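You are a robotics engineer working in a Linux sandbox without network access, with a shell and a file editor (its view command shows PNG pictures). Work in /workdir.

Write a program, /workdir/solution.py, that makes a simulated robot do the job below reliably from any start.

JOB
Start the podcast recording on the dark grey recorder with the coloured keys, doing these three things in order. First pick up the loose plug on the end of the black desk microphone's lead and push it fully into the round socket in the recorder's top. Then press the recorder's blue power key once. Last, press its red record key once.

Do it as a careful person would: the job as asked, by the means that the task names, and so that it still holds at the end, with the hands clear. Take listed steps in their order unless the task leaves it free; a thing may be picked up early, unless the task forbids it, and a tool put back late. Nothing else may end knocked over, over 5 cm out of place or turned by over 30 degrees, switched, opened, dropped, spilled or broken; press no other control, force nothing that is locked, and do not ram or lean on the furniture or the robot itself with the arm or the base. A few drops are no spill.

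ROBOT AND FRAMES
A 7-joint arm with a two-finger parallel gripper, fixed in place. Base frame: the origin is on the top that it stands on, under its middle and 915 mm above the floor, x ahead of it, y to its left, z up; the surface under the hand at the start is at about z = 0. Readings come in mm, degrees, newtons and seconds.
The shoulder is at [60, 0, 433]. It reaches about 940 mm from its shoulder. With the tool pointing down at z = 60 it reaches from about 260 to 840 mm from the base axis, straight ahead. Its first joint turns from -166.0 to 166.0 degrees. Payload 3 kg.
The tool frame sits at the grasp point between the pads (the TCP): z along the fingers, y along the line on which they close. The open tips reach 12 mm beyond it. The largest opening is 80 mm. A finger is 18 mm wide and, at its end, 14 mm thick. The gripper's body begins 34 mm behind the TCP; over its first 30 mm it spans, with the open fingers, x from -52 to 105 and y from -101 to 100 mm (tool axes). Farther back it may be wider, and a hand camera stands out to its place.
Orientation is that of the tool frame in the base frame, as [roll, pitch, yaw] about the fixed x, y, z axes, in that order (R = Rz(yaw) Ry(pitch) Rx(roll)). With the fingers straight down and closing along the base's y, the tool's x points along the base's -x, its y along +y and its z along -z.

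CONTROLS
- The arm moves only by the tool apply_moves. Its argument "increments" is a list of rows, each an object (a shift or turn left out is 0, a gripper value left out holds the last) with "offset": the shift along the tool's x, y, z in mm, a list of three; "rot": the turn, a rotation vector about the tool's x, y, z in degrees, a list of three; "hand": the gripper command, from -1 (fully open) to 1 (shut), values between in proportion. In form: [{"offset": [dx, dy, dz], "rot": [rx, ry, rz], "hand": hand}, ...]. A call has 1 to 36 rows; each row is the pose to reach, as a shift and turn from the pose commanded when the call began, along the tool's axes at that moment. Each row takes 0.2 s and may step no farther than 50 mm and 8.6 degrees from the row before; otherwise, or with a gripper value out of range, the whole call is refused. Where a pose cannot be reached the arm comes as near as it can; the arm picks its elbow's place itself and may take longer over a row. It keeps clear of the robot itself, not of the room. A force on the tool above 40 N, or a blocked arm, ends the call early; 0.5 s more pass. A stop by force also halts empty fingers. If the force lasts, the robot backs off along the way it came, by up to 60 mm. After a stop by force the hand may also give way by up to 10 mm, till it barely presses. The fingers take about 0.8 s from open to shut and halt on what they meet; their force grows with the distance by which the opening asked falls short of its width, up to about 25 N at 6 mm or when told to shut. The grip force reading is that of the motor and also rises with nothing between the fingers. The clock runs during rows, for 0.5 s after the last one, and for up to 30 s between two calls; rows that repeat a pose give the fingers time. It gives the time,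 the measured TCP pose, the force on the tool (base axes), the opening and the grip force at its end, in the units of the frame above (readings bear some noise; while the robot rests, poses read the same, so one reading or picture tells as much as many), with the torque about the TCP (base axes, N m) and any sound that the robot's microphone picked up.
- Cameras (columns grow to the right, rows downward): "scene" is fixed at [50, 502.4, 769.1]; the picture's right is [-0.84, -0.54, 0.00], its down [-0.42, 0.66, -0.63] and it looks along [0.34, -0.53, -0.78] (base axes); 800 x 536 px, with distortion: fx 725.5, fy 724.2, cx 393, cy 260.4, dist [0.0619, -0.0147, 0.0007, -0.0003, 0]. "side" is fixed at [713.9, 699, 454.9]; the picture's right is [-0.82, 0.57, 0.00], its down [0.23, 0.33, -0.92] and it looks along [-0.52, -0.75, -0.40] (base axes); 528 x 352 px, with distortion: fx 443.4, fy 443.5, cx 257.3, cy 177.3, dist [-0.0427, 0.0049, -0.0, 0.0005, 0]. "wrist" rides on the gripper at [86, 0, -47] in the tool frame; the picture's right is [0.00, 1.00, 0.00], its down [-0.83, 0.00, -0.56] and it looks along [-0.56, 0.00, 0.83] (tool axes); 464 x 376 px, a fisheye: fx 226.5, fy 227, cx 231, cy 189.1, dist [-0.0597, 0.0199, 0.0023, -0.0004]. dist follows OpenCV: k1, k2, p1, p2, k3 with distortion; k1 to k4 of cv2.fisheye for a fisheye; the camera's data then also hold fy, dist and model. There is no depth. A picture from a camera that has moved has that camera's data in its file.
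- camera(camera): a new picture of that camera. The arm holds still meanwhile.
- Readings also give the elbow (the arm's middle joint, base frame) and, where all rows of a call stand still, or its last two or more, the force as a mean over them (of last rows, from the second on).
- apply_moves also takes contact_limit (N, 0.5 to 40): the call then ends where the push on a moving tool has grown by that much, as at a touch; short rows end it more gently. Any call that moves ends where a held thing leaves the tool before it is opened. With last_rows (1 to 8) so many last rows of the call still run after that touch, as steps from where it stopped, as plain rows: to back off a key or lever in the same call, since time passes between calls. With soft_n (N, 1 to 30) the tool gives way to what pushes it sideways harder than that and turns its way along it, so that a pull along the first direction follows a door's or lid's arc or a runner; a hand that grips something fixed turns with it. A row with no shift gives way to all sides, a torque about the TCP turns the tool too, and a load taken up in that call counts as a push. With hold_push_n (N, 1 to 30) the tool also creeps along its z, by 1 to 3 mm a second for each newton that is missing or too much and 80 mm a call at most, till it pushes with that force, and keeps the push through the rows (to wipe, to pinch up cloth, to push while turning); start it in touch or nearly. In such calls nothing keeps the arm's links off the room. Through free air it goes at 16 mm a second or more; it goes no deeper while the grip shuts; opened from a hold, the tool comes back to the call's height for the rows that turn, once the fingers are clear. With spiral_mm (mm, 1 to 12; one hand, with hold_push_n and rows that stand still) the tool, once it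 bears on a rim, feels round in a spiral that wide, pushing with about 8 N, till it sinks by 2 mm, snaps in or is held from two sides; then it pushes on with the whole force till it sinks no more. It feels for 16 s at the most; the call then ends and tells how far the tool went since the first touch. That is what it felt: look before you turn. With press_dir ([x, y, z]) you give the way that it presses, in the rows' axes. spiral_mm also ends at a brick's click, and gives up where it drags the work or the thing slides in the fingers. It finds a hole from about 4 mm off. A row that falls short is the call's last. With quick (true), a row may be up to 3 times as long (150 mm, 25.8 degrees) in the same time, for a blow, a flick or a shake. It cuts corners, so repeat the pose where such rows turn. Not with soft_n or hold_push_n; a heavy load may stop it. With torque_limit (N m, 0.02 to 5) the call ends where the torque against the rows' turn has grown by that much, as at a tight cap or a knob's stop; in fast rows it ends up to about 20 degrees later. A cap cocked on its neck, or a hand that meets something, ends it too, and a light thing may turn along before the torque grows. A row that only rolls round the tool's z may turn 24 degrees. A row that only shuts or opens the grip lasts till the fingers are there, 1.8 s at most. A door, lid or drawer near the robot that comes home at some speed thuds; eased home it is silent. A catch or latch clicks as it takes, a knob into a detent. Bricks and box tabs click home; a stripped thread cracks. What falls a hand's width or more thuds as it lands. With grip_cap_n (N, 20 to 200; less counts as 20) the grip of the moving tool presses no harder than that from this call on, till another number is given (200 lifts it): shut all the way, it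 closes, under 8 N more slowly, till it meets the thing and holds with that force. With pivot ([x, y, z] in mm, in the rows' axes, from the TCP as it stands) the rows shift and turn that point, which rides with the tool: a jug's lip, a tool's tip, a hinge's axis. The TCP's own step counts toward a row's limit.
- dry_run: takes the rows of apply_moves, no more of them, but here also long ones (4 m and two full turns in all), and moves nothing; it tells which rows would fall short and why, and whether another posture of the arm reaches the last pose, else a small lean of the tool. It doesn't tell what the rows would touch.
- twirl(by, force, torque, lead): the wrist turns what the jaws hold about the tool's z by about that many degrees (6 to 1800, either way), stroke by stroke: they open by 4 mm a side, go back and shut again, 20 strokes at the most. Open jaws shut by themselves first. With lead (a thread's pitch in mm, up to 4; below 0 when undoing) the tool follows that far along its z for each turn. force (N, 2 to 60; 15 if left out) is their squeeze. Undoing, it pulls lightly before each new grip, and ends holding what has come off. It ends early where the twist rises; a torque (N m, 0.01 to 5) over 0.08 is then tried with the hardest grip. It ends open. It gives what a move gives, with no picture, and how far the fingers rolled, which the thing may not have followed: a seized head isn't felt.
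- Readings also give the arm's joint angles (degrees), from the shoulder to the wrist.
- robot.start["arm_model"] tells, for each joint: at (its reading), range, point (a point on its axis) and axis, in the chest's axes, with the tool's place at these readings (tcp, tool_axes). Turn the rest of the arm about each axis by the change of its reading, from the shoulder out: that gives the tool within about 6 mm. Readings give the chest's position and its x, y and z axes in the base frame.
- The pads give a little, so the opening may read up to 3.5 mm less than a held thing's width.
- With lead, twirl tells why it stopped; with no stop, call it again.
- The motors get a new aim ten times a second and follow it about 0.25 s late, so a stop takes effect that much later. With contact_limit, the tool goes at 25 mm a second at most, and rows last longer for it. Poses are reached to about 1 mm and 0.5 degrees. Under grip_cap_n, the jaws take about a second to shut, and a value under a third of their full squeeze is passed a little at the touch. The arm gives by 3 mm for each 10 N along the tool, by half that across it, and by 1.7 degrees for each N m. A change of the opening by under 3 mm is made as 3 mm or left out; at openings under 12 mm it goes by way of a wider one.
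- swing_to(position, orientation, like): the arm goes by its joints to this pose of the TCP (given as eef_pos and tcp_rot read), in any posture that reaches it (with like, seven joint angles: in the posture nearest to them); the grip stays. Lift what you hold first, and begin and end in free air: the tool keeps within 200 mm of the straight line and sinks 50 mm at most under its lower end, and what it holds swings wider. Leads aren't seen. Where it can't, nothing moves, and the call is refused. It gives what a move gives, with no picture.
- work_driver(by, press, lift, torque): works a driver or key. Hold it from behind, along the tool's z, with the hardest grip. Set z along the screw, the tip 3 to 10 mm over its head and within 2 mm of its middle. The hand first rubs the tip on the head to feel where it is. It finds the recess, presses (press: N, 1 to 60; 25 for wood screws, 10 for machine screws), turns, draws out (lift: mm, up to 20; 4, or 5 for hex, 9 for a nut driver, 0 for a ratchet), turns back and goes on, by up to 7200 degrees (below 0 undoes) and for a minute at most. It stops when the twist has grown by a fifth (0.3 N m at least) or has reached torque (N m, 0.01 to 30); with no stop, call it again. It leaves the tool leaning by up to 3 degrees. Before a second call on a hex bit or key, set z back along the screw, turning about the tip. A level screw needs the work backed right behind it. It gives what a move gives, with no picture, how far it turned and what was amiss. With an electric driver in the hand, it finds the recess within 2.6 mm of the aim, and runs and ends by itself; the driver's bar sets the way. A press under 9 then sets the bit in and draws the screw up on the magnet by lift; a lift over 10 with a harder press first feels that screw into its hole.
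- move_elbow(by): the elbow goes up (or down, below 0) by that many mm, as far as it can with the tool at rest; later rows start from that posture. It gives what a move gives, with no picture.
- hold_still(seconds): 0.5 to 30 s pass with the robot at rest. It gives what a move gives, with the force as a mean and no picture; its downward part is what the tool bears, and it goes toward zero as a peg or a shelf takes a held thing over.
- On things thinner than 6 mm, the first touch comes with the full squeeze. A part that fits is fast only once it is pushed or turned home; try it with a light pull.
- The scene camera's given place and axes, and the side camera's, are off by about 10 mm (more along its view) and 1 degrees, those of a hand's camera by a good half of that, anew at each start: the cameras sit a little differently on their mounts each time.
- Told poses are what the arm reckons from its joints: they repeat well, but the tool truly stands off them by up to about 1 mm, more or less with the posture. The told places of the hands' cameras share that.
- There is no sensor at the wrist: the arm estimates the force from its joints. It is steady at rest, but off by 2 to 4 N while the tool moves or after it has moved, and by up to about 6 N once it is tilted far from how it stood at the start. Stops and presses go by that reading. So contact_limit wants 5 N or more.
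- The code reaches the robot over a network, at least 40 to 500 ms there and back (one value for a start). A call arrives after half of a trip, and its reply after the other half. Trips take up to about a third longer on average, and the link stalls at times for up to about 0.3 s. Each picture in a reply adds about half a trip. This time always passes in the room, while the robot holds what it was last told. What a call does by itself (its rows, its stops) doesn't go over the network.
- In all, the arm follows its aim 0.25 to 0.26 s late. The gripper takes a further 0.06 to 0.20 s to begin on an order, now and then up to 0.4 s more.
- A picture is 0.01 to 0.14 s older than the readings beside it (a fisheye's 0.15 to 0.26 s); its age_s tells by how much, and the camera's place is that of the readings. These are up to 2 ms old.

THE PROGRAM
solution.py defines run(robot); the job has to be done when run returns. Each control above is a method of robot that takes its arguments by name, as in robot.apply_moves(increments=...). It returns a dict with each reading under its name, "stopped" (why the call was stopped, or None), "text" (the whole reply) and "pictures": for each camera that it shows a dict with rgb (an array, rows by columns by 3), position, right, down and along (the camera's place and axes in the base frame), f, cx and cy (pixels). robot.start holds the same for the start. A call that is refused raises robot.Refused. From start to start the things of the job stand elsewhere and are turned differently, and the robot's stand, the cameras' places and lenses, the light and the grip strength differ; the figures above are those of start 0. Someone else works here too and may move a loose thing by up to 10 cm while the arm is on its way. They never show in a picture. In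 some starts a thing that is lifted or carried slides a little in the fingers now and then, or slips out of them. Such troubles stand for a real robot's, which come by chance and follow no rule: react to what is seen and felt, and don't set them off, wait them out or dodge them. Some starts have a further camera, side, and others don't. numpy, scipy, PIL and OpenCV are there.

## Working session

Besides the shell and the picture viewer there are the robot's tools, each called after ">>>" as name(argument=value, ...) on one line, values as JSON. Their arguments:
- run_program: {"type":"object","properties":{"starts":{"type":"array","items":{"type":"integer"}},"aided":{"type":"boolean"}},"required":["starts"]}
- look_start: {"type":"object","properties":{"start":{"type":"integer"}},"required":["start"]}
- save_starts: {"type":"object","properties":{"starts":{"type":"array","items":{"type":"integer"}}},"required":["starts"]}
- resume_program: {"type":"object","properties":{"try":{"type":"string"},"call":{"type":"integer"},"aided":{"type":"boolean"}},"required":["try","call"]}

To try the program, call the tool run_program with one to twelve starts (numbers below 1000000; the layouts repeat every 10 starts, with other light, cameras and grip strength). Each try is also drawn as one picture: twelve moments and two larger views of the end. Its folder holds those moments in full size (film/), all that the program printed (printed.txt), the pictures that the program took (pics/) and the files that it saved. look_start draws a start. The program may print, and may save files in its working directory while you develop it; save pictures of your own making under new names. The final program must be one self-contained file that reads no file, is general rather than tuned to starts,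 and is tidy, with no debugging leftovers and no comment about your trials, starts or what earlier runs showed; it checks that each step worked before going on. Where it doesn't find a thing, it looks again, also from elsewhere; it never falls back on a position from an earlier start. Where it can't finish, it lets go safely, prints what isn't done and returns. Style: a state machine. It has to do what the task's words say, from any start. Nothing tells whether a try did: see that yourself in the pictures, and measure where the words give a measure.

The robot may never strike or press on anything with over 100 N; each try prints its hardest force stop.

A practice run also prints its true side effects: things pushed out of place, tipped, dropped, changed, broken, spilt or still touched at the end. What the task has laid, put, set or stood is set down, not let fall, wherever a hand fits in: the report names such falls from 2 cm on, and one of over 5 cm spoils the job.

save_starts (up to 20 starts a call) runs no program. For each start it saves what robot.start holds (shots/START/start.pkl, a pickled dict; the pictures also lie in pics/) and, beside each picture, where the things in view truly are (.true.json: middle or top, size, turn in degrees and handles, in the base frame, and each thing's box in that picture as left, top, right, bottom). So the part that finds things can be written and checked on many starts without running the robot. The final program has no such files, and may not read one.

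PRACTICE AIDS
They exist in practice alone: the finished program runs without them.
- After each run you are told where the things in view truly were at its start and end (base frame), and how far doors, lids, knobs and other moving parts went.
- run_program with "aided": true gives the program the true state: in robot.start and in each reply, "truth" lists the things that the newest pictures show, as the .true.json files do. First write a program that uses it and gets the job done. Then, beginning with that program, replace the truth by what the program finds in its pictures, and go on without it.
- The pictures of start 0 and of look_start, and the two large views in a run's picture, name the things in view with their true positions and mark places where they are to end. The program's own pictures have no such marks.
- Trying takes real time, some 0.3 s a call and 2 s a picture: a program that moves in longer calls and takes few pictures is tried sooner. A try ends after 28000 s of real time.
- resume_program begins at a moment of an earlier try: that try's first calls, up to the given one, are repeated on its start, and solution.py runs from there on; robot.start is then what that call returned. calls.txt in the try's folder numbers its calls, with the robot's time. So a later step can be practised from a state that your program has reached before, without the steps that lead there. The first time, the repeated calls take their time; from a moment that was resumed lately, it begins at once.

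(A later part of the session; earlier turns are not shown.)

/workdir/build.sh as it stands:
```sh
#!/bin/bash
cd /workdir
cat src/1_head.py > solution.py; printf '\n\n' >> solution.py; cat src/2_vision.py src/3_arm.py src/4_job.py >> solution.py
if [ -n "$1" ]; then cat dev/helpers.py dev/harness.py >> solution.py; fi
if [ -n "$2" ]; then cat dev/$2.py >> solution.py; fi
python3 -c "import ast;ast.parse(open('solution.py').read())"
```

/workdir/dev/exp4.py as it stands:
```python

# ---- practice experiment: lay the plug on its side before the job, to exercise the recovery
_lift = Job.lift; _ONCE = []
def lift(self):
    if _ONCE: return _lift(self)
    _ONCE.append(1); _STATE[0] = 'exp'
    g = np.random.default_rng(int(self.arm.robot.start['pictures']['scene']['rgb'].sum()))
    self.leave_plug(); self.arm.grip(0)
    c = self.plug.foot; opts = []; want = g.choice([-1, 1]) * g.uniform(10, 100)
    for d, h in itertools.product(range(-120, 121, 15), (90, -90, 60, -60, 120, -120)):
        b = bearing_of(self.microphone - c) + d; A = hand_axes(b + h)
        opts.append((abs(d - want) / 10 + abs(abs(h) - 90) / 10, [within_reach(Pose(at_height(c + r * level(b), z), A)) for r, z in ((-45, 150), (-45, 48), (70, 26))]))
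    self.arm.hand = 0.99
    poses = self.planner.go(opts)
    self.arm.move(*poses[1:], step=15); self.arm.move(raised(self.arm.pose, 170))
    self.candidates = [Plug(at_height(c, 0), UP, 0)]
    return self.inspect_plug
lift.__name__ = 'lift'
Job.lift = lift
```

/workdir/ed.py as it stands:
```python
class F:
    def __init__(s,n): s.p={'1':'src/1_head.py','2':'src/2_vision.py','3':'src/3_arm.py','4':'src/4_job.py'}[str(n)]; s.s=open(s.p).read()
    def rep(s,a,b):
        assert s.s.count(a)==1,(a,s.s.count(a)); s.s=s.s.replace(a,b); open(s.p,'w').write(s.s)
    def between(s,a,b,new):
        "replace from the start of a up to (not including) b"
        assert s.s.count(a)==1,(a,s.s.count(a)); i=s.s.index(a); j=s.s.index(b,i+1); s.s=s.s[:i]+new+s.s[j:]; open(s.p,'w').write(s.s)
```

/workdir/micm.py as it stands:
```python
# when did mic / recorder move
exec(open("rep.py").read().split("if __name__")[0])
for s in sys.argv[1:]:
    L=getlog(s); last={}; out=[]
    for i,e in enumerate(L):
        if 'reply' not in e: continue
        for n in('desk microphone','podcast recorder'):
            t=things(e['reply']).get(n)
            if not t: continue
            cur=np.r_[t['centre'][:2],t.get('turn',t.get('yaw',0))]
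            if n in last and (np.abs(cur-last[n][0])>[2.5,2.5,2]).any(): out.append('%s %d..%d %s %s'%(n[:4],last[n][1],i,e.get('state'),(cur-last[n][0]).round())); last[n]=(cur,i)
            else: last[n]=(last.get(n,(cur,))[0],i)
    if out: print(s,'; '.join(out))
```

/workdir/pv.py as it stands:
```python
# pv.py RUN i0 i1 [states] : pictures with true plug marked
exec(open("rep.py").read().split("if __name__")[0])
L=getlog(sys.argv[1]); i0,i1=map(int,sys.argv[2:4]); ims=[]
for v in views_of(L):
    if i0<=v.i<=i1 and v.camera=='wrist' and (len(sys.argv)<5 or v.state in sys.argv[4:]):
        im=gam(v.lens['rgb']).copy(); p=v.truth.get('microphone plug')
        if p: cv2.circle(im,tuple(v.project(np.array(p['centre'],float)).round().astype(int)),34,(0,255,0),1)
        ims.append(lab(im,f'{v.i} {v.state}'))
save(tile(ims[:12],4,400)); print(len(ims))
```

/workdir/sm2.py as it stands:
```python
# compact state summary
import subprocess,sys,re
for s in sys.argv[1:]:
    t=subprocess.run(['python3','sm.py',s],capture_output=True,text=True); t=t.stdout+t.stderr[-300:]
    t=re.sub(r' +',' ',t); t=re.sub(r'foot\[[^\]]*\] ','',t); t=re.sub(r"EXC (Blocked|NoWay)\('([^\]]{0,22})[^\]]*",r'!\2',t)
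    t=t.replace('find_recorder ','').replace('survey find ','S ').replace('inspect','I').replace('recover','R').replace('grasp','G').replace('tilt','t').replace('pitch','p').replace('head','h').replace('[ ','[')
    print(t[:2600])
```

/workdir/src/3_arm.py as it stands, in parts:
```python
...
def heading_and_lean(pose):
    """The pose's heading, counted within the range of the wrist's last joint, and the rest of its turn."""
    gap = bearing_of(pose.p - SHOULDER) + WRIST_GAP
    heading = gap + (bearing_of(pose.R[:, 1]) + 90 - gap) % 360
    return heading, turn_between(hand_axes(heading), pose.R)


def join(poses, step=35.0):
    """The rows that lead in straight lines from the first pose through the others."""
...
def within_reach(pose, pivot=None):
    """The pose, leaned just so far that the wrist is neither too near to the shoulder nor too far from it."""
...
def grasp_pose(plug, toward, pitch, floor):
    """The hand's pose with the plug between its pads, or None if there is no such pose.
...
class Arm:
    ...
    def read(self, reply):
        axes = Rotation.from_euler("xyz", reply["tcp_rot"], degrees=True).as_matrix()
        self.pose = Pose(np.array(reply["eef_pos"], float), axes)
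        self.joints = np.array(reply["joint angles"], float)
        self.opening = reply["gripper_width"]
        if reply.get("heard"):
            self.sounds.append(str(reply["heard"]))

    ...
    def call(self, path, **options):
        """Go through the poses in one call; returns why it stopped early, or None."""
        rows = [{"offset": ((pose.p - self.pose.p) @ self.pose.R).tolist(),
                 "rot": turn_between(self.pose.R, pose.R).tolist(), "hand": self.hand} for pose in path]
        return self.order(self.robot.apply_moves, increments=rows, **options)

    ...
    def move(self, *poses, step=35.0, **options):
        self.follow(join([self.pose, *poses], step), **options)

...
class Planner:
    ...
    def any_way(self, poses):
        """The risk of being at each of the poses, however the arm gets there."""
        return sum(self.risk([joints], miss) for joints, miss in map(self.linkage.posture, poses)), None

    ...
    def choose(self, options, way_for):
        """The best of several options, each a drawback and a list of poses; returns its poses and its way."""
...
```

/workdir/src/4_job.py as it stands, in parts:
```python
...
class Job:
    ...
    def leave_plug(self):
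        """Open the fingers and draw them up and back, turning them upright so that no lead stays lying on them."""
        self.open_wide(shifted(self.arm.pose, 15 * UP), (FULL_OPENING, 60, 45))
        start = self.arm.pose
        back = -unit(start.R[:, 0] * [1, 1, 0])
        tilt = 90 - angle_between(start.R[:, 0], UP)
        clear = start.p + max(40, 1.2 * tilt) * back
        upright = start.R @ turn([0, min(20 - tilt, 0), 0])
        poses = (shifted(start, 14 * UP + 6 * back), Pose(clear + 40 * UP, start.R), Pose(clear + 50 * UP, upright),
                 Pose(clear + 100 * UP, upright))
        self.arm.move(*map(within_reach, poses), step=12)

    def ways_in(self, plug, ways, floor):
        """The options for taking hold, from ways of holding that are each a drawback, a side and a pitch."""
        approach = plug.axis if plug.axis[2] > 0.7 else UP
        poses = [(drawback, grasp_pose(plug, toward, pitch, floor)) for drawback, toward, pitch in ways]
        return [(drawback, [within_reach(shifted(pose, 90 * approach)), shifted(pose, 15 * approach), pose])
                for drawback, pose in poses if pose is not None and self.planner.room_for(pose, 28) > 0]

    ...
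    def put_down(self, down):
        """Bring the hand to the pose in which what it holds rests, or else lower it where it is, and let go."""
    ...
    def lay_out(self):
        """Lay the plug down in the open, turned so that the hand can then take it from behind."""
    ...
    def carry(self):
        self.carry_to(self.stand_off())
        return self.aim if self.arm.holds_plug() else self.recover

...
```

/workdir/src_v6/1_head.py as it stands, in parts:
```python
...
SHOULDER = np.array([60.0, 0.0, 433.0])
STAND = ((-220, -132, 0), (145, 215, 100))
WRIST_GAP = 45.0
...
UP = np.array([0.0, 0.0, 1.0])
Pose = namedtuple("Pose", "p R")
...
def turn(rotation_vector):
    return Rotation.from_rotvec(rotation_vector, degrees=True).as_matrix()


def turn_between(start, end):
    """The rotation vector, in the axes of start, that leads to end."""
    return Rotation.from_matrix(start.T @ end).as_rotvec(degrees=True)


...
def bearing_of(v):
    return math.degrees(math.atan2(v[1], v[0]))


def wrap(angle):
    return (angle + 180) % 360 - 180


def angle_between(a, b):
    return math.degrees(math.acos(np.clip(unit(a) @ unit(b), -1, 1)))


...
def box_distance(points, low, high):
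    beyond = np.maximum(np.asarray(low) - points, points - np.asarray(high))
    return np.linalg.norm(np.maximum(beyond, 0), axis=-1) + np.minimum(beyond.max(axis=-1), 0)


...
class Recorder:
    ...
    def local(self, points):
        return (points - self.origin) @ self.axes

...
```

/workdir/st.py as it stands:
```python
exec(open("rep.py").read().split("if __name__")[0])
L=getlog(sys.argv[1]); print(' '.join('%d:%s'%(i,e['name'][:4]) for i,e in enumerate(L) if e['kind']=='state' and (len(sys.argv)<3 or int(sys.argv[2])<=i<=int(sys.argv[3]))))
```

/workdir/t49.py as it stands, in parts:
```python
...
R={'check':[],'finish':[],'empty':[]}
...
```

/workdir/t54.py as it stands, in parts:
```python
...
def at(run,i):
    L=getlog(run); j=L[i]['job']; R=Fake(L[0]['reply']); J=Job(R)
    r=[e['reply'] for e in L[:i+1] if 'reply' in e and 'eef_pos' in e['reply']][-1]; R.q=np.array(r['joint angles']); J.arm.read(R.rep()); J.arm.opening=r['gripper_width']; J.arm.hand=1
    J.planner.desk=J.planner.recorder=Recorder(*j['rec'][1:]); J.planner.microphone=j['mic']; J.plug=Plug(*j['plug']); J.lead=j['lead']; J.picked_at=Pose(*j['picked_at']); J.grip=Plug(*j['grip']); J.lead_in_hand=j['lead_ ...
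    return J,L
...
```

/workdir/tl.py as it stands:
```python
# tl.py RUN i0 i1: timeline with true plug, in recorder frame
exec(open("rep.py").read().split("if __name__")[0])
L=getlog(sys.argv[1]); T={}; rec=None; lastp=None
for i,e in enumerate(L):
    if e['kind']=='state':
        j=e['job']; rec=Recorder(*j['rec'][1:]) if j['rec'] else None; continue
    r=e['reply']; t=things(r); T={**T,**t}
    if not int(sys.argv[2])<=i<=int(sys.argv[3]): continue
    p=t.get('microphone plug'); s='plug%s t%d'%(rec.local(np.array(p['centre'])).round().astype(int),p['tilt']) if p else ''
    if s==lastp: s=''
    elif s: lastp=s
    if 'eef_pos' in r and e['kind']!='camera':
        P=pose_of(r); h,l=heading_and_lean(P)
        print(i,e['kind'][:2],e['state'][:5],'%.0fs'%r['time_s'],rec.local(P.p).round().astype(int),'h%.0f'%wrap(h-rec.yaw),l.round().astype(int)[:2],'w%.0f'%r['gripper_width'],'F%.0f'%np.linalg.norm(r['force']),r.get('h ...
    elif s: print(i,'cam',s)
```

```bash
cd /workdir && cat > e.py <<'EOF'
from ed import F
a=F(3)
a.rep('end.R[:, 1]) < 20:','end.R[:, 1]) < 65:')
a.rep('''    def heard(self, sound, since):''','''    def heading(self):
        """The heading, counted as the wrist stands now, and kept away from the ends of the last joint's range."""
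        gap = bearing_of(self.pose.p - SHOULDER) + WRIST_GAP
        rough = gap + 180 - WRIST_GAP - self.joints[6]
        return np.clip(rough + wrap(heading_and_lean(self.pose)[0] - rough), gap + 20, gap + 340)

    def heard(self, sound, since):''')
j=F(4)
j.rep('h0, h1 = heading_and_lean(start)[0], heading','h0, h1 = self.arm.heading(), heading')
j.between('''            astray = abs(wrap(bearing''','''        self.put_down(down)
        self.candidates''','''            awkward = min(self.planner.any_way([grasp_pose(plug, -UP, 66, 0) for plug in laid])[0], 100)
            astray = abs(wrap(bearing - bearing_of(self.microphone - place)))
            room = min(box_distance(place, *STAND) - 50, np.linalg.norm(place - was) + 30, 130)
            options.append((awkward / 2 + (abs(aside) + astray) / 30 - room / 5,
                            [Pose(place + swing @ (self.picked_at.p - was), swing @ self.picked_at.R)]))
        (down,), _ = self.planner.choose(options, self.planner.any_way)
''')
EOF
python3 e.py; cat > t55.py <<'EOF'
__name__='x'; exec(open("t54.py").read())
J,L=at('134',91); print(J.carry().__name__, J.arm.joints.round())
J,L=at('136',88); rec=J.recorder; J.planner.leash=299; J.put_down=lambda d:print(rec.local(d.p), rec.local(J.picked_at.p), turn_between(J.picked_at.R,d.R)); t=time.time(); J.lay_out(); print(time.time()-t)
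EOF
python3 t55.py; (timeout 550 python3 t51.py 0 150 > o1.txt &  timeout 550 python3 t47.py 0 300 > o2.txt; wait); cut -c1-210 o1.txt | tail -16; grep -c . o2.txt; grep NoWay o2.txt | head
```

```text
aim [  18.   32.   -9.  131.   15.   18. -119.]
[ -14.  -100.4   54.9] [  71.2 -186.9   54.9] [0. 0. 0.]
1.0878098011016846
30 (430, -180, 180) [[ 104 -263] a-41] grasp90 lay_out [[ -60 -180] a-69] grasp80 insert EXC after insert NoWay('a pose is out of reach') 2s
35 (380, -330, 135) [[ 114 -163] a-40] grasp90 lay_out [[ -62 -227] a25] grasp80 insert EXC after insert NoWay('a pose is out of reach') 2s
60 (330, -230, 135) [[-120 -127] a110] grasp fetch EXC after lay_out NoWay('there is no free way') 2s
63 (430, -280, 180) [[ -81 -226] a-46] grasp80 insert EXC after insert NoWay('a pose is out of reach') 1s
77 (280, -330, 135) [[ -68 -261] a-10] grasp90 lay_out [[ -60 -180] a-101] grasp90 lay_out [[   0 -180] a-136] grasp90 lay_out EXC after lay_out NoWay('there is no free way') 6s
78 (530, -230, 90) [[   7 -158] a-4] grasp90 lay_out [[ -60 -229] a-8] grasp68 insert EXC after insert NoWay('a pose is out of reach') 1s
92 (430, -280, 180) [[ -39 -262] a-80] grasp80 insert EXC after insert NoWay('a pose is out of reach') 1s
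96 (580, -280, 180) [[  16 -230] a51] grasp68 insert EXC after insert NoWay('a pose is out of reach') 0s
97 (330, -280, 90) [[   8 -129] a-60] grasp90 lay_out [[ -58 -180] a-101] grasp90 lay_out [[   1 -181] a-136] grasp100 lay_out [[ -62 -231] a117] grasp68 insert w80 4s
105 (380, -280, 180) [[-108 -226] a3] grasp80 insert EXC after insert NoWay('a pose is out of reach') 0s
110 (480, -330, 135) [[  61 -227] a-19] grasp80 insert EXC after insert NoWay('a pose is out of reach') 1s
117 (330, -330, 135) [[  31 -256] a51] grasp90 lay_out [[ -61 -229] a45] grasp90 lay_out [[   1 -280] a83] grasp90 lay_out [[ -60 -180] a-123] grasp90 lay_out 5s
125 (430, -330, 90) [[ -28 -293] a-59] grasp80 insert EXC after insert NoWay('a pose is out of reach') 1s
135 (430, -280, 180) [[ 113 -128] a-33] grasp90 lay_out [[  -1 -279] a45] grasp80 insert EXC after insert NoWay('a pose is out of reach') 2s
144 (380, -330, 135) [[ -53 -311] a-9] grasp80 insert EXC after insert NoWay('a pose is out of reach') 0s
Counter({'grasp68': 103, (True, 0): 86, (True, 1): 43, 'grasp80': 27, 'x': 17, (False, 0): 9, (False, 1): 5, (True, 2): 3, 'grasp62': 3, (False, 3): 2, (False, 2): 1, (True, 3): 1})
0
```

```bash
cd /workdir && cat > e.py <<'EOF'
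from ed import F
j=F(4)
j.between('''        tilt = 90 - angle_between(start.R[:, 0], UP)''','''    def ways_in''','''        upright = start.R @ turn([0, min(angle_between(start.R[:, 0], UP) - 70, 0), 0])
        steps = ((14, 6, start.R), (40, 40, start.R), (50, 40, upright), (100, 40, upright))
        self.arm.move(*(within_reach(Pose(start.p + up * UP + away * back, axes)) for up, away, axes in steps), step=12)

''')
s=open('dev/exp4.py').read()
s=s.replace("((-45, 150), (-45, 48), (70, 26))","((-40, 150), (-40, 48), (20, 36), (40, 22))").replace("self.arm.move(*poses[1:], step=15);","self.arm.call(join([self.arm.pose, *poses[1:]], 10), contact_limit=15);")
open('dev/exp4.py','w').write(s)
EOF
python3 e.py; timeout 550 python3 t51.py 0 150 | cut -c1-150 | tail -8; ./build.sh dev exp4
```

```text
60 (330, -230, 135) [[-120 -127] a110] grasp fetch EXC after lay_out NoWay('there is no free way') 1s
77 (280, -330, 135) [[ -68 -261] a-10] grasp90 lay_out [[ -60 -180] a-101] grasp90 lay_out [[   0 -180] a-136] grasp90 lay_out EXC after lay_out NoWay
97 (330, -280, 90) [[   8 -129] a-60] grasp90 lay_out [[ -58 -180] a-101] grasp90 lay_out [[   1 -181] a-136] grasp100 lay_out [[ -62 -231] a117] gras
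117 (330, -330, 135) [[  31 -256] a51] grasp90 lay_out [[ -61 -229] a45] grasp90 lay_out [[   1 -280] a83] grasp90 lay_out [[ -60 -180] a-123] grasp90
Counter({'grasp68': 106, (True, 0): 94, (True, 1): 48, 'grasp80': 38, (True, 2): 4, 'x': 3, 'grasp62': 3, (False, 3): 2, (False, 0): 1, (True, 3): 1})
```

>>> run_program(starts=[140,141,143,145,146,148], aided=true)

```text
start 140: the program ran to its end; ended at 860 s after 302 calls; force stops 1, the hardest at 40 N; side effects: none; picture: runs/024_start140/film.png
truly, at the start (base frame, mm): microphone plug middle [283.0, 266.0, 25.0], turned 177.0 degrees; podcast recorder middle [467.0, 142.0, 30.0], turned -135.0 degrees; recorder power key middle [387.0, 87.0, 44.0], slid to -0.0 (shut 0.0, open 2.0); record key middle [414.0, 173.0, 44.0], slid to -0.0 (shut 0.0, open 2.0); desk fader middle [486.0, 249.0, 51.0], slid to 0.0 (shut 0.0, open 70.0); radio fader middle [455.0, 217.0, 51.0], slid to 0.0 (shut 0.0, open 70.0); stop key middle [385.0, 145.0, 44.0], slid to -0.0 (shut 0.0, open 2.0); erase key middle [443.0, 144.0, 44.0], slid to -0.0 (shut 0.0, open 2.0); play key middle [357.0, 117.0, 44.0], slid to -0.0 (shut 0.0, open 2.0)
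truly, at the end (base frame, mm): microphone plug middle [550.0, 221.0, 72.0], turned 160.0 degrees; podcast recorder middle [459.0, 171.0, 30.0], turned -121.0 degrees; recorder power key middle [394.0, 99.0, 44.0], slid to -0.0 (shut 0.0, open 2.0); record key middle [400.0, 189.0, 44.0], slid to -0.0 (shut 0.0, open 2.0); desk microphone cord middle [419.0, 167.0, 96.0]; erase key middle [436.0, 168.0, 44.0], slid to -0.0 (shut 0.0, open 2.0); foam windscreen middle [268.0, 50.0, 212.0], turned -88.0 degrees; stop key middle [379.0, 155.0, 44.0], slid to -0.0 (shut 0.0, open 2.0); radio fader middle [429.0, 242.0, 51.0], slid to 0.0 (shut 0.0, open 70.0); play key middle [358.0, 121.0, 44.0], slid to -0.0 (shut 0.0, open 2.0); desk fader middle [452.0, 280.0, 51.0], slid to 0.0 (shut 0.0, open 70.0); desk microphone middle [268.0, 50.0, 108.0], turned -88.0 degrees; podcast recorder cord middle [652.0, -9.0, 22.0]; lid middle [566.0, -170.0, 210.0], turned -135.0 degrees; water bottle middle [566.0, -170.0, 107.0], turned -135.0 degrees; podcast recorder plug middle [734.0, -98.0, 130.0], turned -135.0 degrees
truly, parts that move: recorder power key slides from 0 (shut) to 2 (open) mm: -0 at the start, -0 to 0.6 on the way, -0 at the end; record key slides from 0 (shut) to 2 (open) mm: -0 at the start, -0 to -0 on the way, -0 at the end; desk fader slides from 0 (shut) to 70 (open) mm: 0 at the start, 0 to 0 on the way, 0 at the end; radio fader slides from 0 (shut) to 70 (open) mm: 0 at the start, 0 to 0 on the way, 0 at the end; stop key slides from 0 (shut) to 2 (open) mm: -0 at the start, -0 to -0 on the way, -0 at the end; erase key slides from 0 (shut) to 2 (open) mm: -0 at the start, -0 to -0 on the way, -0 at the end; play key slides from 0 (shut) to 2 (open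) mm: -0 at the start, -0 to -0 on the way, -0 at the end; mirror light switch turns from -8 (shut) to 8 (open) degrees: 8 at the start, 8 to 8 on the way, 8 at the end
The microphone is plugged in, and the power key and the record key have each been pressed once.

start 141: the program ran to its end; ended at 225 s after 122 calls; force stops 0; side effects: none; picture: runs/024_start141/film.png
truly, at the start (base frame, mm): microphone plug middle [255.0, 250.0, 26.0], turned -165.0 degrees; podcast recorder middle [502.0, 106.0, 30.0], turned -135.0 degrees; recorder power key middle [422.0, 52.0, 44.0], slid to -0.0 (shut 0.0, open 2.0); record key middle [449.0, 138.0, 44.0], slid to -0.0 (shut 0.0, open 2.0); desk fader middle [522.0, 214.0, 51.0], slid to 0.0 (shut 0.0, open 70.0); radio fader middle [490.0, 182.0, 51.0], slid to 0.0 (shut 0.0, open 70.0); stop key middle [421.0, 110.0, 44.0], slid to -0.0 (shut 0.0, open 2.0); erase key middle [479.0, 108.0, 44.0], slid to -0.0 (shut 0.0, open 2.0); play key middle [392.0, 81.0, 44.0], slid to -0.0 (shut 0.0, open 2.0); desk microphone cord middle [315.0, 75.0, 23.0]; foam windscreen middle [315.0, -39.0, 212.0], turned -135.0 degrees
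truly, at the end (base frame, mm): microphone plug middle [605.0, 131.0, 70.0], turned 105.0 degrees; podcast recorder middle [502.0, 106.0, 30.0], turned -135.0 degrees; recorder power key middle [422.0, 52.0, 44.0], slid to -0.0 (shut 0.0, open 2.0); record key middle [449.0, 138.0, 44.0], slid to -0.0 (shut 0.0, open 2.0); desk microphone cord middle [463.0, 53.0, 62.0]; radio fader middle [490.0, 182.0, 51.0], slid to 0.0 (shut 0.0, open 70.0); erase key middle [479.0, 108.0, 44.0], slid to -0.0 (shut 0.0, open 2.0); stop key middle [421.0, 110.0, 44.0], slid to -0.0 (shut 0.0, open 2.0); play key middle [392.0, 81.0, 44.0], slid to -0.0 (shut 0.0, open 2.0); desk fader middle [522.0, 214.0, 51.0], slid to 0.0 (shut 0.0, open 70.0); foam windscreen middle [315.0, -39.0, 212.0], turned -135.0 degrees; desk microphone middle [315.0, -39.0, 108.0], turned -135.0 degrees; lid middle [601.0, -205.0, 210.0], turned -135.0 degrees; podcast recorder cord middle [679.0, -67.0, 20.0]; water bottle middle [601.0, -205.0, 107.0], turned -135.0 degrees; tool cabinet top drawer middle [308.0, 109.0, -150.0], slid to 0.0 (shut 0.0, open 430.0)
truly, parts that move: recorder power key slides from 0 (shut) to 2 (open) mm: -0 at the start, -0 to -0 on the way, -0 at the end; record key slides from 0 (shut) to 2 (open) mm: -0 at the start, -0 to -0 on the way, -0 at the end; desk fader slides from 0 (shut) to 70 (open) mm: 0 at the start, 0 to 0 on the way, 0 at the end; radio fader slides from 0 (shut) to 70 (open) mm: 0 at the start, 0 to 0 on the way, 0 at the end; stop key slides from 0 (shut) to 2 (open) mm: -0 at the start, -0 to -0 on the way, -0 at the end; erase key slides from 0 (shut) to 2 (open) mm: -0 at the start, -0 to -0 on the way, -0 at the end; play key slides from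 0 (shut) to 2 (open) mm: -0 at the start, -0 to -0 on the way, -0 at the end; tool cabinet top drawer slides from 0 (shut) to 430 (open) mm: 0 at the start, 0 to 0 on the way, 0 at the end
The microphone is plugged in, and the power key and the record key have each been pressed once.

start 143: the program ran to its end; ended at 210 s after 106 calls; force stops 1, the hardest at 40 N; side effects: none; picture: runs/024_start143/film.png
truly, at the start (base frame, mm): microphone plug middle [56.0, 642.0, 27.0], turned 174.0 degrees; podcast recorder middle [280.0, 530.0, 30.0], turned -90.0 degrees; recorder power key middle [262.0, 435.0, 44.0], slid to -0.0 (shut 0.0, open 2.0); record key middle [220.0, 515.0, 44.0], slid to -0.0 (shut 0.0, open 2.0); foam windscreen middle [250.0, 295.0, 212.0], turned -90.0 degrees; bench disinfectant jar lid middle [560.0, 250.0, 256.0], turned -90.0 degrees; lid middle [570.0, 380.0, 210.0], turned -90.0 degrees; desk microphone middle [250.0, 295.0, 108.0], turned -90.0 degrees; bench disinfectant jar middle [560.0, 250.0, 118.0], turned -90.0 degrees; styling gel jar pump middle [559.0, 105.0, 162.0], slid to -0.0 (shut 0.0, open 14.0); water bottle middle [570.0, 380.0, 107.0], turned -90.0 degrees; green spray bottle trigger middle [278.0, 24.0, 190.0], turned to -0.0 degrees (shut 0.0, open 20.0); glass middle [425.0, 190.0, 46.0], turned -90.0 degrees; neck brush middle [350.0, 75.0, 65.0], turned -90.0 degrees; play key middle [220.0, 435.0, 44.0], slid to -0.0 (shut 0.0, open 2.0); stop key middle [220.0, 475.0, 44.0], slid to -0.0 (shut 0.0, open 2.0)
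truly, at the end (base frame, mm): microphone plug middle [335.0, 620.0, 70.0], turned 167.0 degrees; podcast recorder middle [280.0, 530.0, 30.0], turned -90.0 degrees; recorder power key middle [262.0, 435.0, 44.0], slid to -0.0 (shut 0.0, open 2.0); record key middle [220.0, 515.0, 44.0], slid to -0.0 (shut 0.0, open 2.0); radio fader middle [218.0, 575.0, 51.0], slid to 0.0 (shut 0.0, open 70.0); erase key middle [262.0, 515.0, 44.0], slid to -0.0 (shut 0.0, open 2.0); stop key middle [220.0, 475.0, 44.0], slid to -0.0 (shut 0.0, open 2.0); play key middle [220.0, 435.0, 44.0], slid to -0.0 (shut 0.0, open 2.0); desk fader middle [218.0, 620.0, 51.0], slid to 0.0 (shut 0.0, open 70.0); foam windscreen middle [250.0, 295.0, 212.0], turned -90.0 degrees; desk microphone cord middle [386.0, 459.0, 72.0]; desk microphone middle [250.0, 295.0, 108.0], turned -90.0 degrees; podcast recorder cord middle [527.0, 533.0, 20.0]; water bottle middle [570.0, 380.0, 107.0], turned -90.0 degrees; tool cabinet top drawer middle [141.0, 395.0, -150.0], slid to 0.0 (shut 0.0, open 430.0); podcast recorder plug middle [638.0, 550.0, 130.0], turned -90.0 degrees
truly, parts that move: recorder power key slides from 0 (shut) to 2 (open) mm: -0 at the start, -0 to -0 on the way, -0 at the end; record key slides from 0 (shut) to 2 (open) mm: -0 at the start, -0 to -0 on the way, -0 at the end; styling gel jar pump slides from 0 (shut) to 14 (open) mm: -0 at the start, -0 to -0 on the way, -0 at the end; green spray bottle trigger turns from 0 (shut) to 20 (open) degrees: -0 at the start, -0 to -0 on the way, -0 at the end; play key slides from 0 (shut) to 2 (open) mm: -0 at the start, -0 to -0 on the way, -0 at the end; stop key slides from 0 (shut) to 2 (open) mm: -0 at the start, -0 to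 -0 on the way, -0 at the end; radio fader slides from 0 (shut) to 70 (open) mm: 0 at the start, 0 to 0 on the way, 0 at the end; erase key slides from 0 (shut) to 2 (open) mm: -0 at the start, -0 to -0 on the way, -0 at the end
The microphone is plugged in, and the power key and the record key have each been pressed once.

start 145: the program ran to its end; ended at 214 s after 123 calls; force stops 0; side effects: none; picture: runs/024_start145/film.png
truly, at the start (base frame, mm): microphone plug middle [297.0, 409.0, 25.0], turned 39.0 degrees; podcast recorder middle [643.0, 248.0, 30.0], turned -135.0 degrees; recorder power key middle [564.0, 193.0, 44.0], slid to -0.0 (shut 0.0, open 2.0); record key middle [590.0, 279.0, 44.0], slid to -0.0 (shut 0.0, open 2.0); foam windscreen middle [456.0, 103.0, 212.0], turned -135.0 degrees; desk microphone cord middle [418.0, 234.0, 34.0]; desk microphone middle [456.0, 103.0, 108.0], turned -135.0 degrees; play key middle [534.0, 223.0, 44.0], slid to -0.0 (shut 0.0, open 2.0); stop key middle [562.0, 251.0, 44.0], slid to -0.0 (shut 0.0, open 2.0); radio fader middle [631.0, 323.0, 51.0], slid to 0.0 (shut 0.0, open 70.0); erase key middle [620.0, 250.0, 44.0], slid to -0.0 (shut 0.0, open 2.0); green spray bottle trigger middle [284.0, -109.0, 190.0], turned to -0.0 degrees (shut 0.0, open 20.0); desk fader middle [663.0, 355.0, 51.0], slid to 0.0 (shut 0.0, open 70.0)
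truly, at the end (base frame, mm): microphone plug middle [746.0, 272.0, 70.0], turned -26.0 degrees; podcast recorder middle [643.0, 248.0, 30.0], turned -135.0 degrees; recorder power key middle [564.0, 193.0, 44.0], slid to -0.0 (shut 0.0, open 2.0); record key middle [590.0, 279.0, 44.0], slid to -0.0 (shut 0.0, open 2.0); radio fader middle [631.0, 323.0, 51.0], slid to 0.0 (shut 0.0, open 70.0); erase key middle [620.0, 250.0, 44.0], slid to -0.0 (shut 0.0, open 2.0); stop key middle [562.0, 251.0, 44.0], slid to -0.0 (shut 0.0, open 2.0); desk microphone cord middle [591.0, 186.0, 60.0]; play key middle [534.0, 223.0, 44.0], slid to -0.0 (shut 0.0, open 2.0); desk fader middle [663.0, 355.0, 51.0], slid to 0.0 (shut 0.0, open 70.0); foam windscreen middle [456.0, 103.0, 212.0], turned -135.0 degrees; desk microphone middle [456.0, 103.0, 108.0], turned -135.0 degrees; lid middle [742.0, -63.0, 210.0], turned -135.0 degrees; podcast recorder cord middle [820.0, 75.0, 20.0]; water bottle middle [742.0, -63.0, 107.0], turned -135.0 degrees; tool cabinet top drawer middle [450.0, 251.0, -150.0], slid to 0.0 (shut 0.0, open 430.0)
truly, parts that move: recorder power key slides from 0 (shut) to 2 (open) mm: -0 at the start, -0 to -0 on the way, -0 at the end; record key slides from 0 (shut) to 2 (open) mm: -0 at the start, -0 to -0 on the way, -0 at the end; play key slides from 0 (shut) to 2 (open) mm: -0 at the start, -0 to -0 on the way, -0 at the end; stop key slides from 0 (shut) to 2 (open) mm: -0 at the start, -0 to -0 on the way, -0 at the end; radio fader slides from 0 (shut) to 70 (open) mm: 0 at the start, 0 to 0 on the way, 0 at the end; erase key slides from 0 (shut) to 2 (open) mm: -0 at the start, -0 to -0 on the way, -0 at the end; green spray bottle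 trigger turns from 0 (shut) to 20 (open) degrees: -0 at the start, -0 to -0 on the way, -0 at the end; desk fader slides from 0 (shut) to 70 (open) mm: 0 at the start, 0 to 0 on the way, 0 at the end
The microphone is plugged in, and the power key and the record key have each been pressed once.

start 146: the program ran to its end; ended at 293 s after 116 calls; force stops 0; side effects: none; picture: runs/024_start146/film.png
truly, at the start (base frame, mm): microphone plug middle [336.0, 211.0, 25.0], turned 69.0 degrees; podcast recorder middle [431.0, 35.0, 30.0], turned -135.0 degrees; recorder power key middle [351.0, -19.0, 44.0], slid to -0.0 (shut 0.0, open 2.0); record key middle [378.0, 67.0, 44.0], slid to -0.0 (shut 0.0, open 2.0); lid middle [530.0, -276.0, 210.0], turned -135.0 degrees; foam windscreen middle [244.0, -110.0, 212.0], turned -135.0 degrees; erase key middle [408.0, 37.0, 44.0], slid to -0.0 (shut 0.0, open 2.0); desk microphone cord middle [341.0, 17.0, 52.0]; radio fader middle [419.0, 111.0, 51.0], slid to 0.0 (shut 0.0, open 70.0); stop key middle [350.0, 39.0, 44.0], slid to -0.0 (shut 0.0, open 2.0); play key middle [322.0, 11.0, 44.0], slid to -0.0 (shut 0.0, open 2.0); desk fader middle [451.0, 143.0, 51.0], slid to 0.0 (shut 0.0, open 70.0); podcast recorder plug middle [699.0, -204.0, 130.0], turned -135.0 degrees; mirror light switch middle [789.0, -110.0, 285.0], turned to 8.0 degrees (shut -8.0, open 8.0); podcast recorder cord middle [608.0, -137.0, 20.0]; water bottle middle [530.0, -276.0, 107.0], turned -135.0 degrees
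truly, at the end (base frame, mm): microphone plug middle [535.0, 60.0, 70.0], turned 5.0 degrees; podcast recorder middle [431.0, 35.0, 30.0], turned -135.0 degrees; recorder power key middle [351.0, -19.0, 44.0], slid to -0.0 (shut 0.0, open 2.0); record key middle [378.0, 67.0, 44.0], slid to -0.0 (shut 0.0, open 2.0); radio fader middle [426.0, 105.0, 51.0], slid to 8.8 (shut 0.0, open 70.0); erase key middle [408.0, 37.0, 44.0], slid to -0.0 (shut 0.0, open 2.0); stop key middle [350.0, 39.0, 44.0], slid to -0.0 (shut 0.0, open 2.0); play key middle [322.0, 11.0, 44.0], slid to -0.0 (shut 0.0, open 2.0); desk fader middle [451.0, 143.0, 51.0], slid to 0.0 (shut 0.0, open 70.0); foam windscreen middle [244.0, -110.0, 212.0], turned -135.0 degrees; desk microphone cord middle [449.0, -71.0, 65.0]; desk microphone middle [244.0, -110.0, 108.0], turned -135.0 degrees; lid middle [530.0, -276.0, 210.0], turned -135.0 degrees; podcast recorder cord middle [608.0, -137.0, 20.0]; water bottle middle [530.0, -276.0, 107.0], turned -135.0 degrees; tool cabinet top drawer middle [237.0, 38.0, -150.0], slid to 0.0 (shut 0.0, open 430.0)
truly, parts that move: recorder power key slides from 0 (shut) to 2 (open) mm: -0 at the start, -0 to -0 on the way, -0 at the end; record key slides from 0 (shut) to 2 (open) mm: -0 at the start, -0 to -0 on the way, -0 at the end; erase key slides from 0 (shut) to 2 (open) mm: -0 at the start, -0 to -0 on the way, -0 at the end; radio fader slides from 0 (shut) to 70 (open) mm: 0 at the start, 0 to 8.8 on the way, 8.8 at the end; stop key slides from 0 (shut) to 2 (open) mm: -0 at the start, -0 to -0 on the way, -0 at the end; play key slides from 0 (shut) to 2 (open) mm: -0 at the start, -0 to -0 on the way, -0 at the end; desk fader slides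 from 0 (shut) to 70 (open) mm: 0 at the start, 0 to 0 on the way, 0 at the end; mirror light switch turns from -8 (shut) to 8 (open) degrees: 8 at the start, 8 to 8 on the way, 8 at the end
The microphone is plugged in, and the power key and the record key have each been pressed once.

start 148: the program ran to its end; ended at 240 s after 136 calls; force stops 0; side effects: none; picture: runs/024_start148/film.png
truly, at the start (base frame, mm): microphone plug middle [64.0, 460.0, 25.0], turned -1.0 degrees; podcast recorder middle [230.0, 330.0, 30.0], turned -90.0 degrees; recorder power key middle [212.0, 235.0, 44.0], slid to -0.0 (shut 0.0, open 2.0); record key middle [170.0, 315.0, 44.0], slid to -0.0 (shut 0.0, open 2.0); mirror light switch middle [586.0, 480.0, 285.0], turned to 8.0 degrees (shut -8.0, open 8.0); desk fader middle [168.0, 420.0, 51.0], slid to 0.0 (shut 0.0, open 70.0); radio fader middle [168.0, 375.0, 51.0], slid to 0.0 (shut 0.0, open 70.0); erase key middle [212.0, 315.0, 44.0], slid to -0.0 (shut 0.0, open 2.0); desk microphone cord middle [182.0, 278.0, 46.0]; podcast recorder plug middle [588.0, 350.0, 130.0], turned -90.0 degrees; stop key middle [170.0, 275.0, 44.0], slid to -0.0 (shut 0.0, open 2.0); disinfectant refill bottle middle [500.0, 250.0, 576.0], turned -90.0 degrees; lid middle [520.0, 180.0, 210.0], turned -90.0 degrees; podcast recorder cord middle [477.0, 333.0, 20.0]; play key middle [170.0, 235.0, 44.0], slid to -0.0 (shut 0.0, open 2.0); foam windscreen middle [200.0, 95.0, 212.0], turned -90.0 degrees
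truly, at the end (base frame, mm): microphone plug middle [285.0, 420.0, 70.0], turned 6.0 degrees; podcast recorder middle [230.0, 330.0, 30.0], turned -90.0 degrees; recorder power key middle [212.0, 235.0, 44.0], slid to -0.0 (shut 0.0, open 2.0); record key middle [170.0, 315.0, 44.0], slid to -0.0 (shut 0.0, open 2.0); radio fader middle [168.0, 375.0, 51.0], slid to 0.0 (shut 0.0, open 70.0); erase key middle [212.0, 315.0, 44.0], slid to -0.0 (shut 0.0, open 2.0); stop key middle [170.0, 275.0, 44.0], slid to -0.0 (shut 0.0, open 2.0); play key middle [170.0, 235.0, 44.0], slid to -0.0 (shut 0.0, open 2.0); desk fader middle [168.0, 420.0, 51.0], slid to 0.0 (shut 0.0, open 70.0); foam windscreen middle [200.0, 95.0, 212.0], turned -90.0 degrees; desk microphone cord middle [340.0, 265.0, 51.0]; desk microphone middle [200.0, 95.0, 108.0], turned -90.0 degrees; lid middle [520.0, 180.0, 210.0], turned -90.0 degrees; podcast recorder cord middle [477.0, 333.0, 20.0]; water bottle middle [520.0, 180.0, 107.0], turned -90.0 degrees; tool cabinet top drawer middle [91.0, 195.0, -150.0], slid to 0.0 (shut 0.0, open 430.0)
truly, parts that move: recorder power key slides from 0 (shut) to 2 (open) mm: -0 at the start, -0 to -0 on the way, -0 at the end; record key slides from 0 (shut) to 2 (open) mm: -0 at the start, -0 to -0 on the way, -0 at the end; mirror light switch turns from -8 (shut) to 8 (open) degrees: 8 at the start, 8 to 8 on the way, 8 at the end; desk fader slides from 0 (shut) to 70 (open) mm: 0 at the start, 0 to 0 on the way, 0 at the end; radio fader slides from 0 (shut) to 70 (open) mm: 0 at the start, 0 to 0 on the way, 0 at the end; erase key slides from 0 (shut) to 2 (open) mm: -0 at the start, -0 to -0 on the way, -0 at the end; stop key slides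 from 0 (shut) to 2 (open) mm: -0 at the start, -0 to -0 on the way, -0 at the end; play key slides from 0 (shut) to 2 (open) mm: -0 at the start, -0 to -0 on the way, -0 at the end
Interrupted in lift: stopped in row 6: the held thing left the tool; the commanded pose is now the measured one
The microphone is plugged in, and the power key and the record key have each been pressed once.
```

```bash
cd /workdir && python3 sm2.py 140 141 143 145 146 148 | cut -c1-1700; python3 st.py 140; python3 st.py 146; python3 st.py 143
```

```text
140 survey find{16s} I[q0.87 at[41 -218 25] t0/1 err[-0.7 -0.1 0.5]] G[p15 h-37] I I[q0.92 at[113 -220 18] t67/65 err[-0.5 -0.1 0.8]] G lay_out I[q0.99 at[-29 -223 21] t59/58 err[-0.3 -0.6 -0.2]] G[p45 h-54] lift[p45 q0.00 err[0.1 -0. -0.1] t59/58] carry aim[p45 q0.00 err[-0.1 0.4 -0.5] t46/45] insert[z46 t84] rock[z46 t79] withdraw aim[p45 q0.00 err[-1.6 -0.3 5.1] t134/45] insert[z46 t88] rock[z46 t79] withdraw aim[p45 q0.00 err[-1.4 0.7 4.6] t136/45] insert[z45 t91] rock[z46 t82] withdraw set_down survey find{10s} I I I[q0.91 at[-2 -178 14] t79/79 err[-0.1 0. -0.5]] G[p80 h-103] lift[p80 q0.00 err[0.5 0.3 0.2] t79/79] carry aim[p80 q0.00 err[0.4 0.1 0.2] t79/79] insert[z50 t1] rock[z45 t1 snap] release check power[click] check survey check record[click] check finish

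141 survey find{16s} I[q0.84 at[74 -276 26] t4/5 err[-0.3 1.1 0.3]] G[p15 h-22] I I[q0.91 at[32 -250 10] t90/90 err[-0.1 1. 0.1]] G[p68 h153] lift[p68 q0.00 err[-1.7 -0.2 -0.3] t90/90] carry aim[p68 q0.00 err[-1.6 -0.9 0.2] t69/69] insert[z45 t1 snap] release check power[click] check record[click] check finish

143 survey find{15s} I[q0.88 at[-113 -224 27] t13/14 err[0.7 -0.4 -0.2]] G[p15 h67] I[q0.78 at[-130 -196 27] t15/14 err[0.7 0.5 0.1]] G[p15 h18] lift[p12 q0.84 err[-1. 0.4 1.2] t15/12] carry aim[p15 q0.92 err[0.6 1.4 1. ] t16/15] insert[z45 t1 snap] release check power[click] check record[click] check finish

145 survey find{16s} I[q0.93 at[130 -360 25] t3/3 err[-0.2 0.3 0.5]] G[p15 h139] I I[q0.89 at[178 -363 25] t0/1 err[0.5 0.3 0.4]] G[p15 h147] lift[p13 q0.92 err[-1.1 1. -0.8] t0/1] carry aim[p13 q0.88 err[0.4 0.7 0. ] t14/13] insert[z45 t1 snap] release check power[click] check record[click] check finish

146 survey find{16s} I[q0.83 at[-57 -191 25] t0/2 err[0.4 0.8 -0.9]] G[p5 h123] I[q0.97 at[-50 -167 25] t39/38 err[0.4 1.3 0.2]] G[p35 h93] lift[p25 q0.80 err[2.3 1.1 -6.3] t37/32] carry aim[p14 q0.85 err[-2.7 0.1 -6.5] t34/14] insert[z51 t8] rock[z45 t3 snap] release check power[click] check record[click] check finish

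148 survey find{17s} I[q0.93 at[-131 -165 25] t3/4 err[-0.9 -0.8 0.9]] G[p15 h79] I[q0.95 at[-111 -190 20] t64/63 err[-0.8 -0.7 -0.3]] G[p45 h-50] lift[p45 q0.00 err[-34.4 -21.4 -34.6] t10/63 !stopped in row 6: the ] R[at[-93 -207 25] t0] I[q0.83 at[-93 -207 25] t0/1 err[-0.5 0. -0.2]] G[p15 h86] lift[p13 q0.96 err[-0.2 -0.7 0.5] t0/1] carry aim[p14 q0.85 err[0.5 -0.8 -0.5] t14/14] insert[z45 t0 snap] release check power[click] check record[click] check finish

2:find 17:surv 18:find 32:insp 42:gras 63:insp 78:insp 88:gras 95:lay_ 110:insp 120:gras 123:lift 126:carr 129:aim 134:inse 143:rock 146:with 149:aim 154:inse 163:rock 166:with 169:aim 174:inse 185:rock 187:with 196:set_ 212:surv 213:find 225:insp 238:insp 253:insp 264:gras 267:lift 271:carr 274:aim 278:inse 287:rock 290:rele 295:chec 304:pres 311:chec 326:surv 331:chec 338:pres 345:chec 348:fini
2:find 17:surv 18:find 32:insp 42:gras 65:insp 75:gras 78:lift 82:carr 85:aim 89:inse 96:rock 99:rele 104:chec 111:pres 118:chec 125:pres 132:chec 135:fini
2:find 17:surv 18:find 30:insp 40:gras 62:insp 72:gras 75:lift 78:carr 81:aim 85:inse 88:rele 93:chec 100:pres 107:chec 114:pres 121:chec 124:fini
```

```bash
cd /workdir && python3 tl.py 140 86 146 | cut -c1-110 | grep -v insp; python3 micm.py 140 146| cut -c1-600; python3 pv.py 140 105 150; python3 tl.py 146 44 66 | cut -c1-110 | head -12;  python3 tl.py 146 72 89 | cut -c1-110
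```

```text
86 ap grasp 154s [ 118 -226   22] h-60 [ 0 35] w26 F1   plug[ 113 -220   18] t67
87 ap grasp 156s [ 117 -226   22] h-60 [ 0 35] w18 F1   plug[ 114 -220   19] t67
89 ap lay_o 158s [ 123 -216   52] h-60 [ 0 35] w18 F3   plug[ 119 -211   49] t67
90 ap lay_o 161s [ -56 -236   67] h-60 [ 0 35] w18 F3   plug[ -59 -230   63] t67
91 ap lay_o 163s [ -55 -236   37] h-60 [ 0 35] w18 F1   plug[ -59 -230   33] t67
92 ap lay_o 168s [ -56 -236   21] h-60 [ 0 35] w18 F5   plug[ -59 -229   18] t68
93 ap lay_o 170s [ -56 -236   22] h-60 [ 0 35] w80 F1   plug[ -30 -222   21] t59
94 ap lay_o 174s [ -75 -201  120] h-60 [ 0 20] w80 F2   plug[ -29 -223   21] t59
111 ap grasp 196s [ -50 -216  170] h74 [0 0] w80 F2   
112 sw grasp 201s [ -24 -229  170] h-54 [  0 -13] w80 F1   
113 ap grasp 202s [ -25 -229  115] h-54 [  0 -13] w80 F2   
115 ap grasp 204s [ -25 -228  115] h-54 [  0 -13] w40 F2   
116 ap grasp 206s [ -25 -228   40] h-54 [  0 -13] w40 F1   
117 ap grasp 208s [ -25 -228   40] h-54 [  0 -13] w26 F1   
118 ap grasp 210s [ -24 -228   25] h-54 [  0 -13] w26 F2   
119 ap grasp 211s [ -24 -228   25] h-54 [  0 -13] w18 F2   plug[ -28 -222   21] t59
121 ap lift 213s [  -4 -214   74] h-54 [  0 -13] w18 F3   plug[  -9 -208   70] t59
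124 ap carry 216s [  64 -163  237] h-54 [0 0] w18 F2   plug[  62 -158  231] t46
125 ap carry 220s [ 10  36 110] h-8 [0 0] w18 F1   plug[  4  37 104] t46
127 ap aim 222s [ 10  35 110] h-7 [0 0] w18 F0   plug[  4  36 104] t46
130 ap inser 224s [-88  54 116] h-7 [ 1 46] w18 F8   plug[-90  55 108] t64
131 ap inser 226s [-91  55  99] h-7 [ 0 45] w18 F5   plug[-92  56  92] t64
132 ap inser 227s [-90  56  98] h-7 [ 0 45] w18 F6   plug[-92  57  91] t65
133 ap inser 234s [-91  57  76] h-6 [ 0 44] w18 F3  stopped in row 5: it sank and bears agai plug[-94  57  71]
135 ap rock 235s [-90  56  76] h-6 [ 0 37] w18 F3   plug[-92  57  72] t90
136 ap rock 252s [-91  56  76] h-7 [ 0 37] w18 F9   plug[-94  57  71] t90
137 ap rock 254s [-93  56  76] h-6 [ 0 49] w18 F14   plug[-95  57  72] t79
138 ap rock 271s [-93  56  76] h-6 [ 0 49] w18 F5   plug[-95  57  71] t82
139 ap rock 273s [-88  55  76] h-6 [ 0 32] w18 F5   plug[-92  56  72] t100
140 ap rock 290s [-88  56  76] h-5 [ 0 32] w18 F8   
141 ap rock 293s [-96  56  76] h-6 [ 0 56] w18 F15   plug[-98  57  72] t77
142 ap rock 310s [-97  56  75] h-6 [ 0 55] w18 F6   plug[-98  57  71] t79
144 ap withd 312s [-94  55 113] h-6 [ 0 55] w18 F9   plug[-95  56 108] t79
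145 ap withd 313s [-97  56 116] h-6 [ 0 55] w18 F10   plug[-98  57 111] t79
140 desk 89..90 lay_out [-3. 10. 18.]; podc 181..182 rock [ 3. -1.  1.]; podc 285..286 rock [-2.  3.  1.]; desk 303..305 check [1. 6. 8.]; desk 305..306 check [ 1. 20. 23.]; desk 306..307 check [-6.  5.  7.]; desk 310..312 survey [ 4. -2. -6.]; desk 321..322 survey [-6.  6.  7.]; desk 325..327 check [5. 1. 1.]; desk 339..340 check [-11.   1.   3.]; desk 340..341 check [-7.  0.  3.]; desk 344..346 finish [17.  2. -7.]; podc 344..346 finish [-9. 27. 12.]; desk 346..347 finish [-4.  8. -7.]
5
44 ap exp 88s [ -35 -224  132] h123 [1 6] w80 F3   plug[ -58 -190   25] t1
45 ap exp 90s [ -35 -224  132] h123 [1 6] w0 F3   
46 ap exp 92s [ -35 -225  170] h123 [-1  5] w0 F3   
47 sw exp 94s [ -79 -225  170] h149 [0 0] w0 F2   
48 ap exp 96s [ -79 -225  151] h149 [0 0] w0 F3   
49 ap exp 104s [ -44 -166   31] h150 [0 0] w0 F5  stopped in row 21: the force on the tool plug[ -39 -153    9
50 ap exp 106s [ -44 -167  169] h149 [0 0] w0 F2   plug[ -48 -169   26] t31
51 ap inspe 108s [ -44 -167  169] h149 [0 0] w80 F2   plug[ -50 -167   25] t39
52 sw inspe 113s [ -92 -185  170] h-8 [ 0 30] w80 F4   
53 ap inspe 115s [ -92 -185  160] h-8 [ 0 30] w80 F2   
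55 ap inspe 117s [ -93 -186  170] h-8 [ 0 30] w80 F3   
56 sw inspe 119s [ -39 -197  170] h-21 [0 0] w80 F2   
72 ap grasp 146s [ -62 -159   44] h93 [-30   9] w26 F2   plug[ -50 -167   25] t39
73 ap grasp 148s [ -56 -165   32] h93 [-30  10] w26 F2   
74 ap grasp 150s [ -56 -165   32] h93 [-30  10] w18 F2   plug[ -52 -167   25] t40
76 ap lift 152s [ -33 -154   81] h92 [-31  10] w18 F2   plug[ -26 -157   68] t37
79 ap carry 156s [  38 -122  243] h93 [-12  -6] w18 F1   plug[  41 -129  229] t41
80 ap carry 159s [ 19  -2 210] h38 [0 0] w18 F1   plug[ 14  -5 196] t34
81 ap carry 162s [ 10  42 110] h3 [0 0] w18 F2   plug[ 4 42 95] t34
83 ap aim 164s [ 10  42 110] h3 [0 0] w18 F2   
86 ap inser 167s [-84  56 118] h2 [ 0 14] w18 F1   plug[-86  56 103] t20
87 ap inser 169s [-84  56 100] h3 [ 0 14] w18 F2   plug[-86  56  84] t20
88 ap inser 182s [-86  56  91] h3 [-1 15] w18 F3  stopped in row 5: it sank and bears agai plug[-86  57  76] t
```

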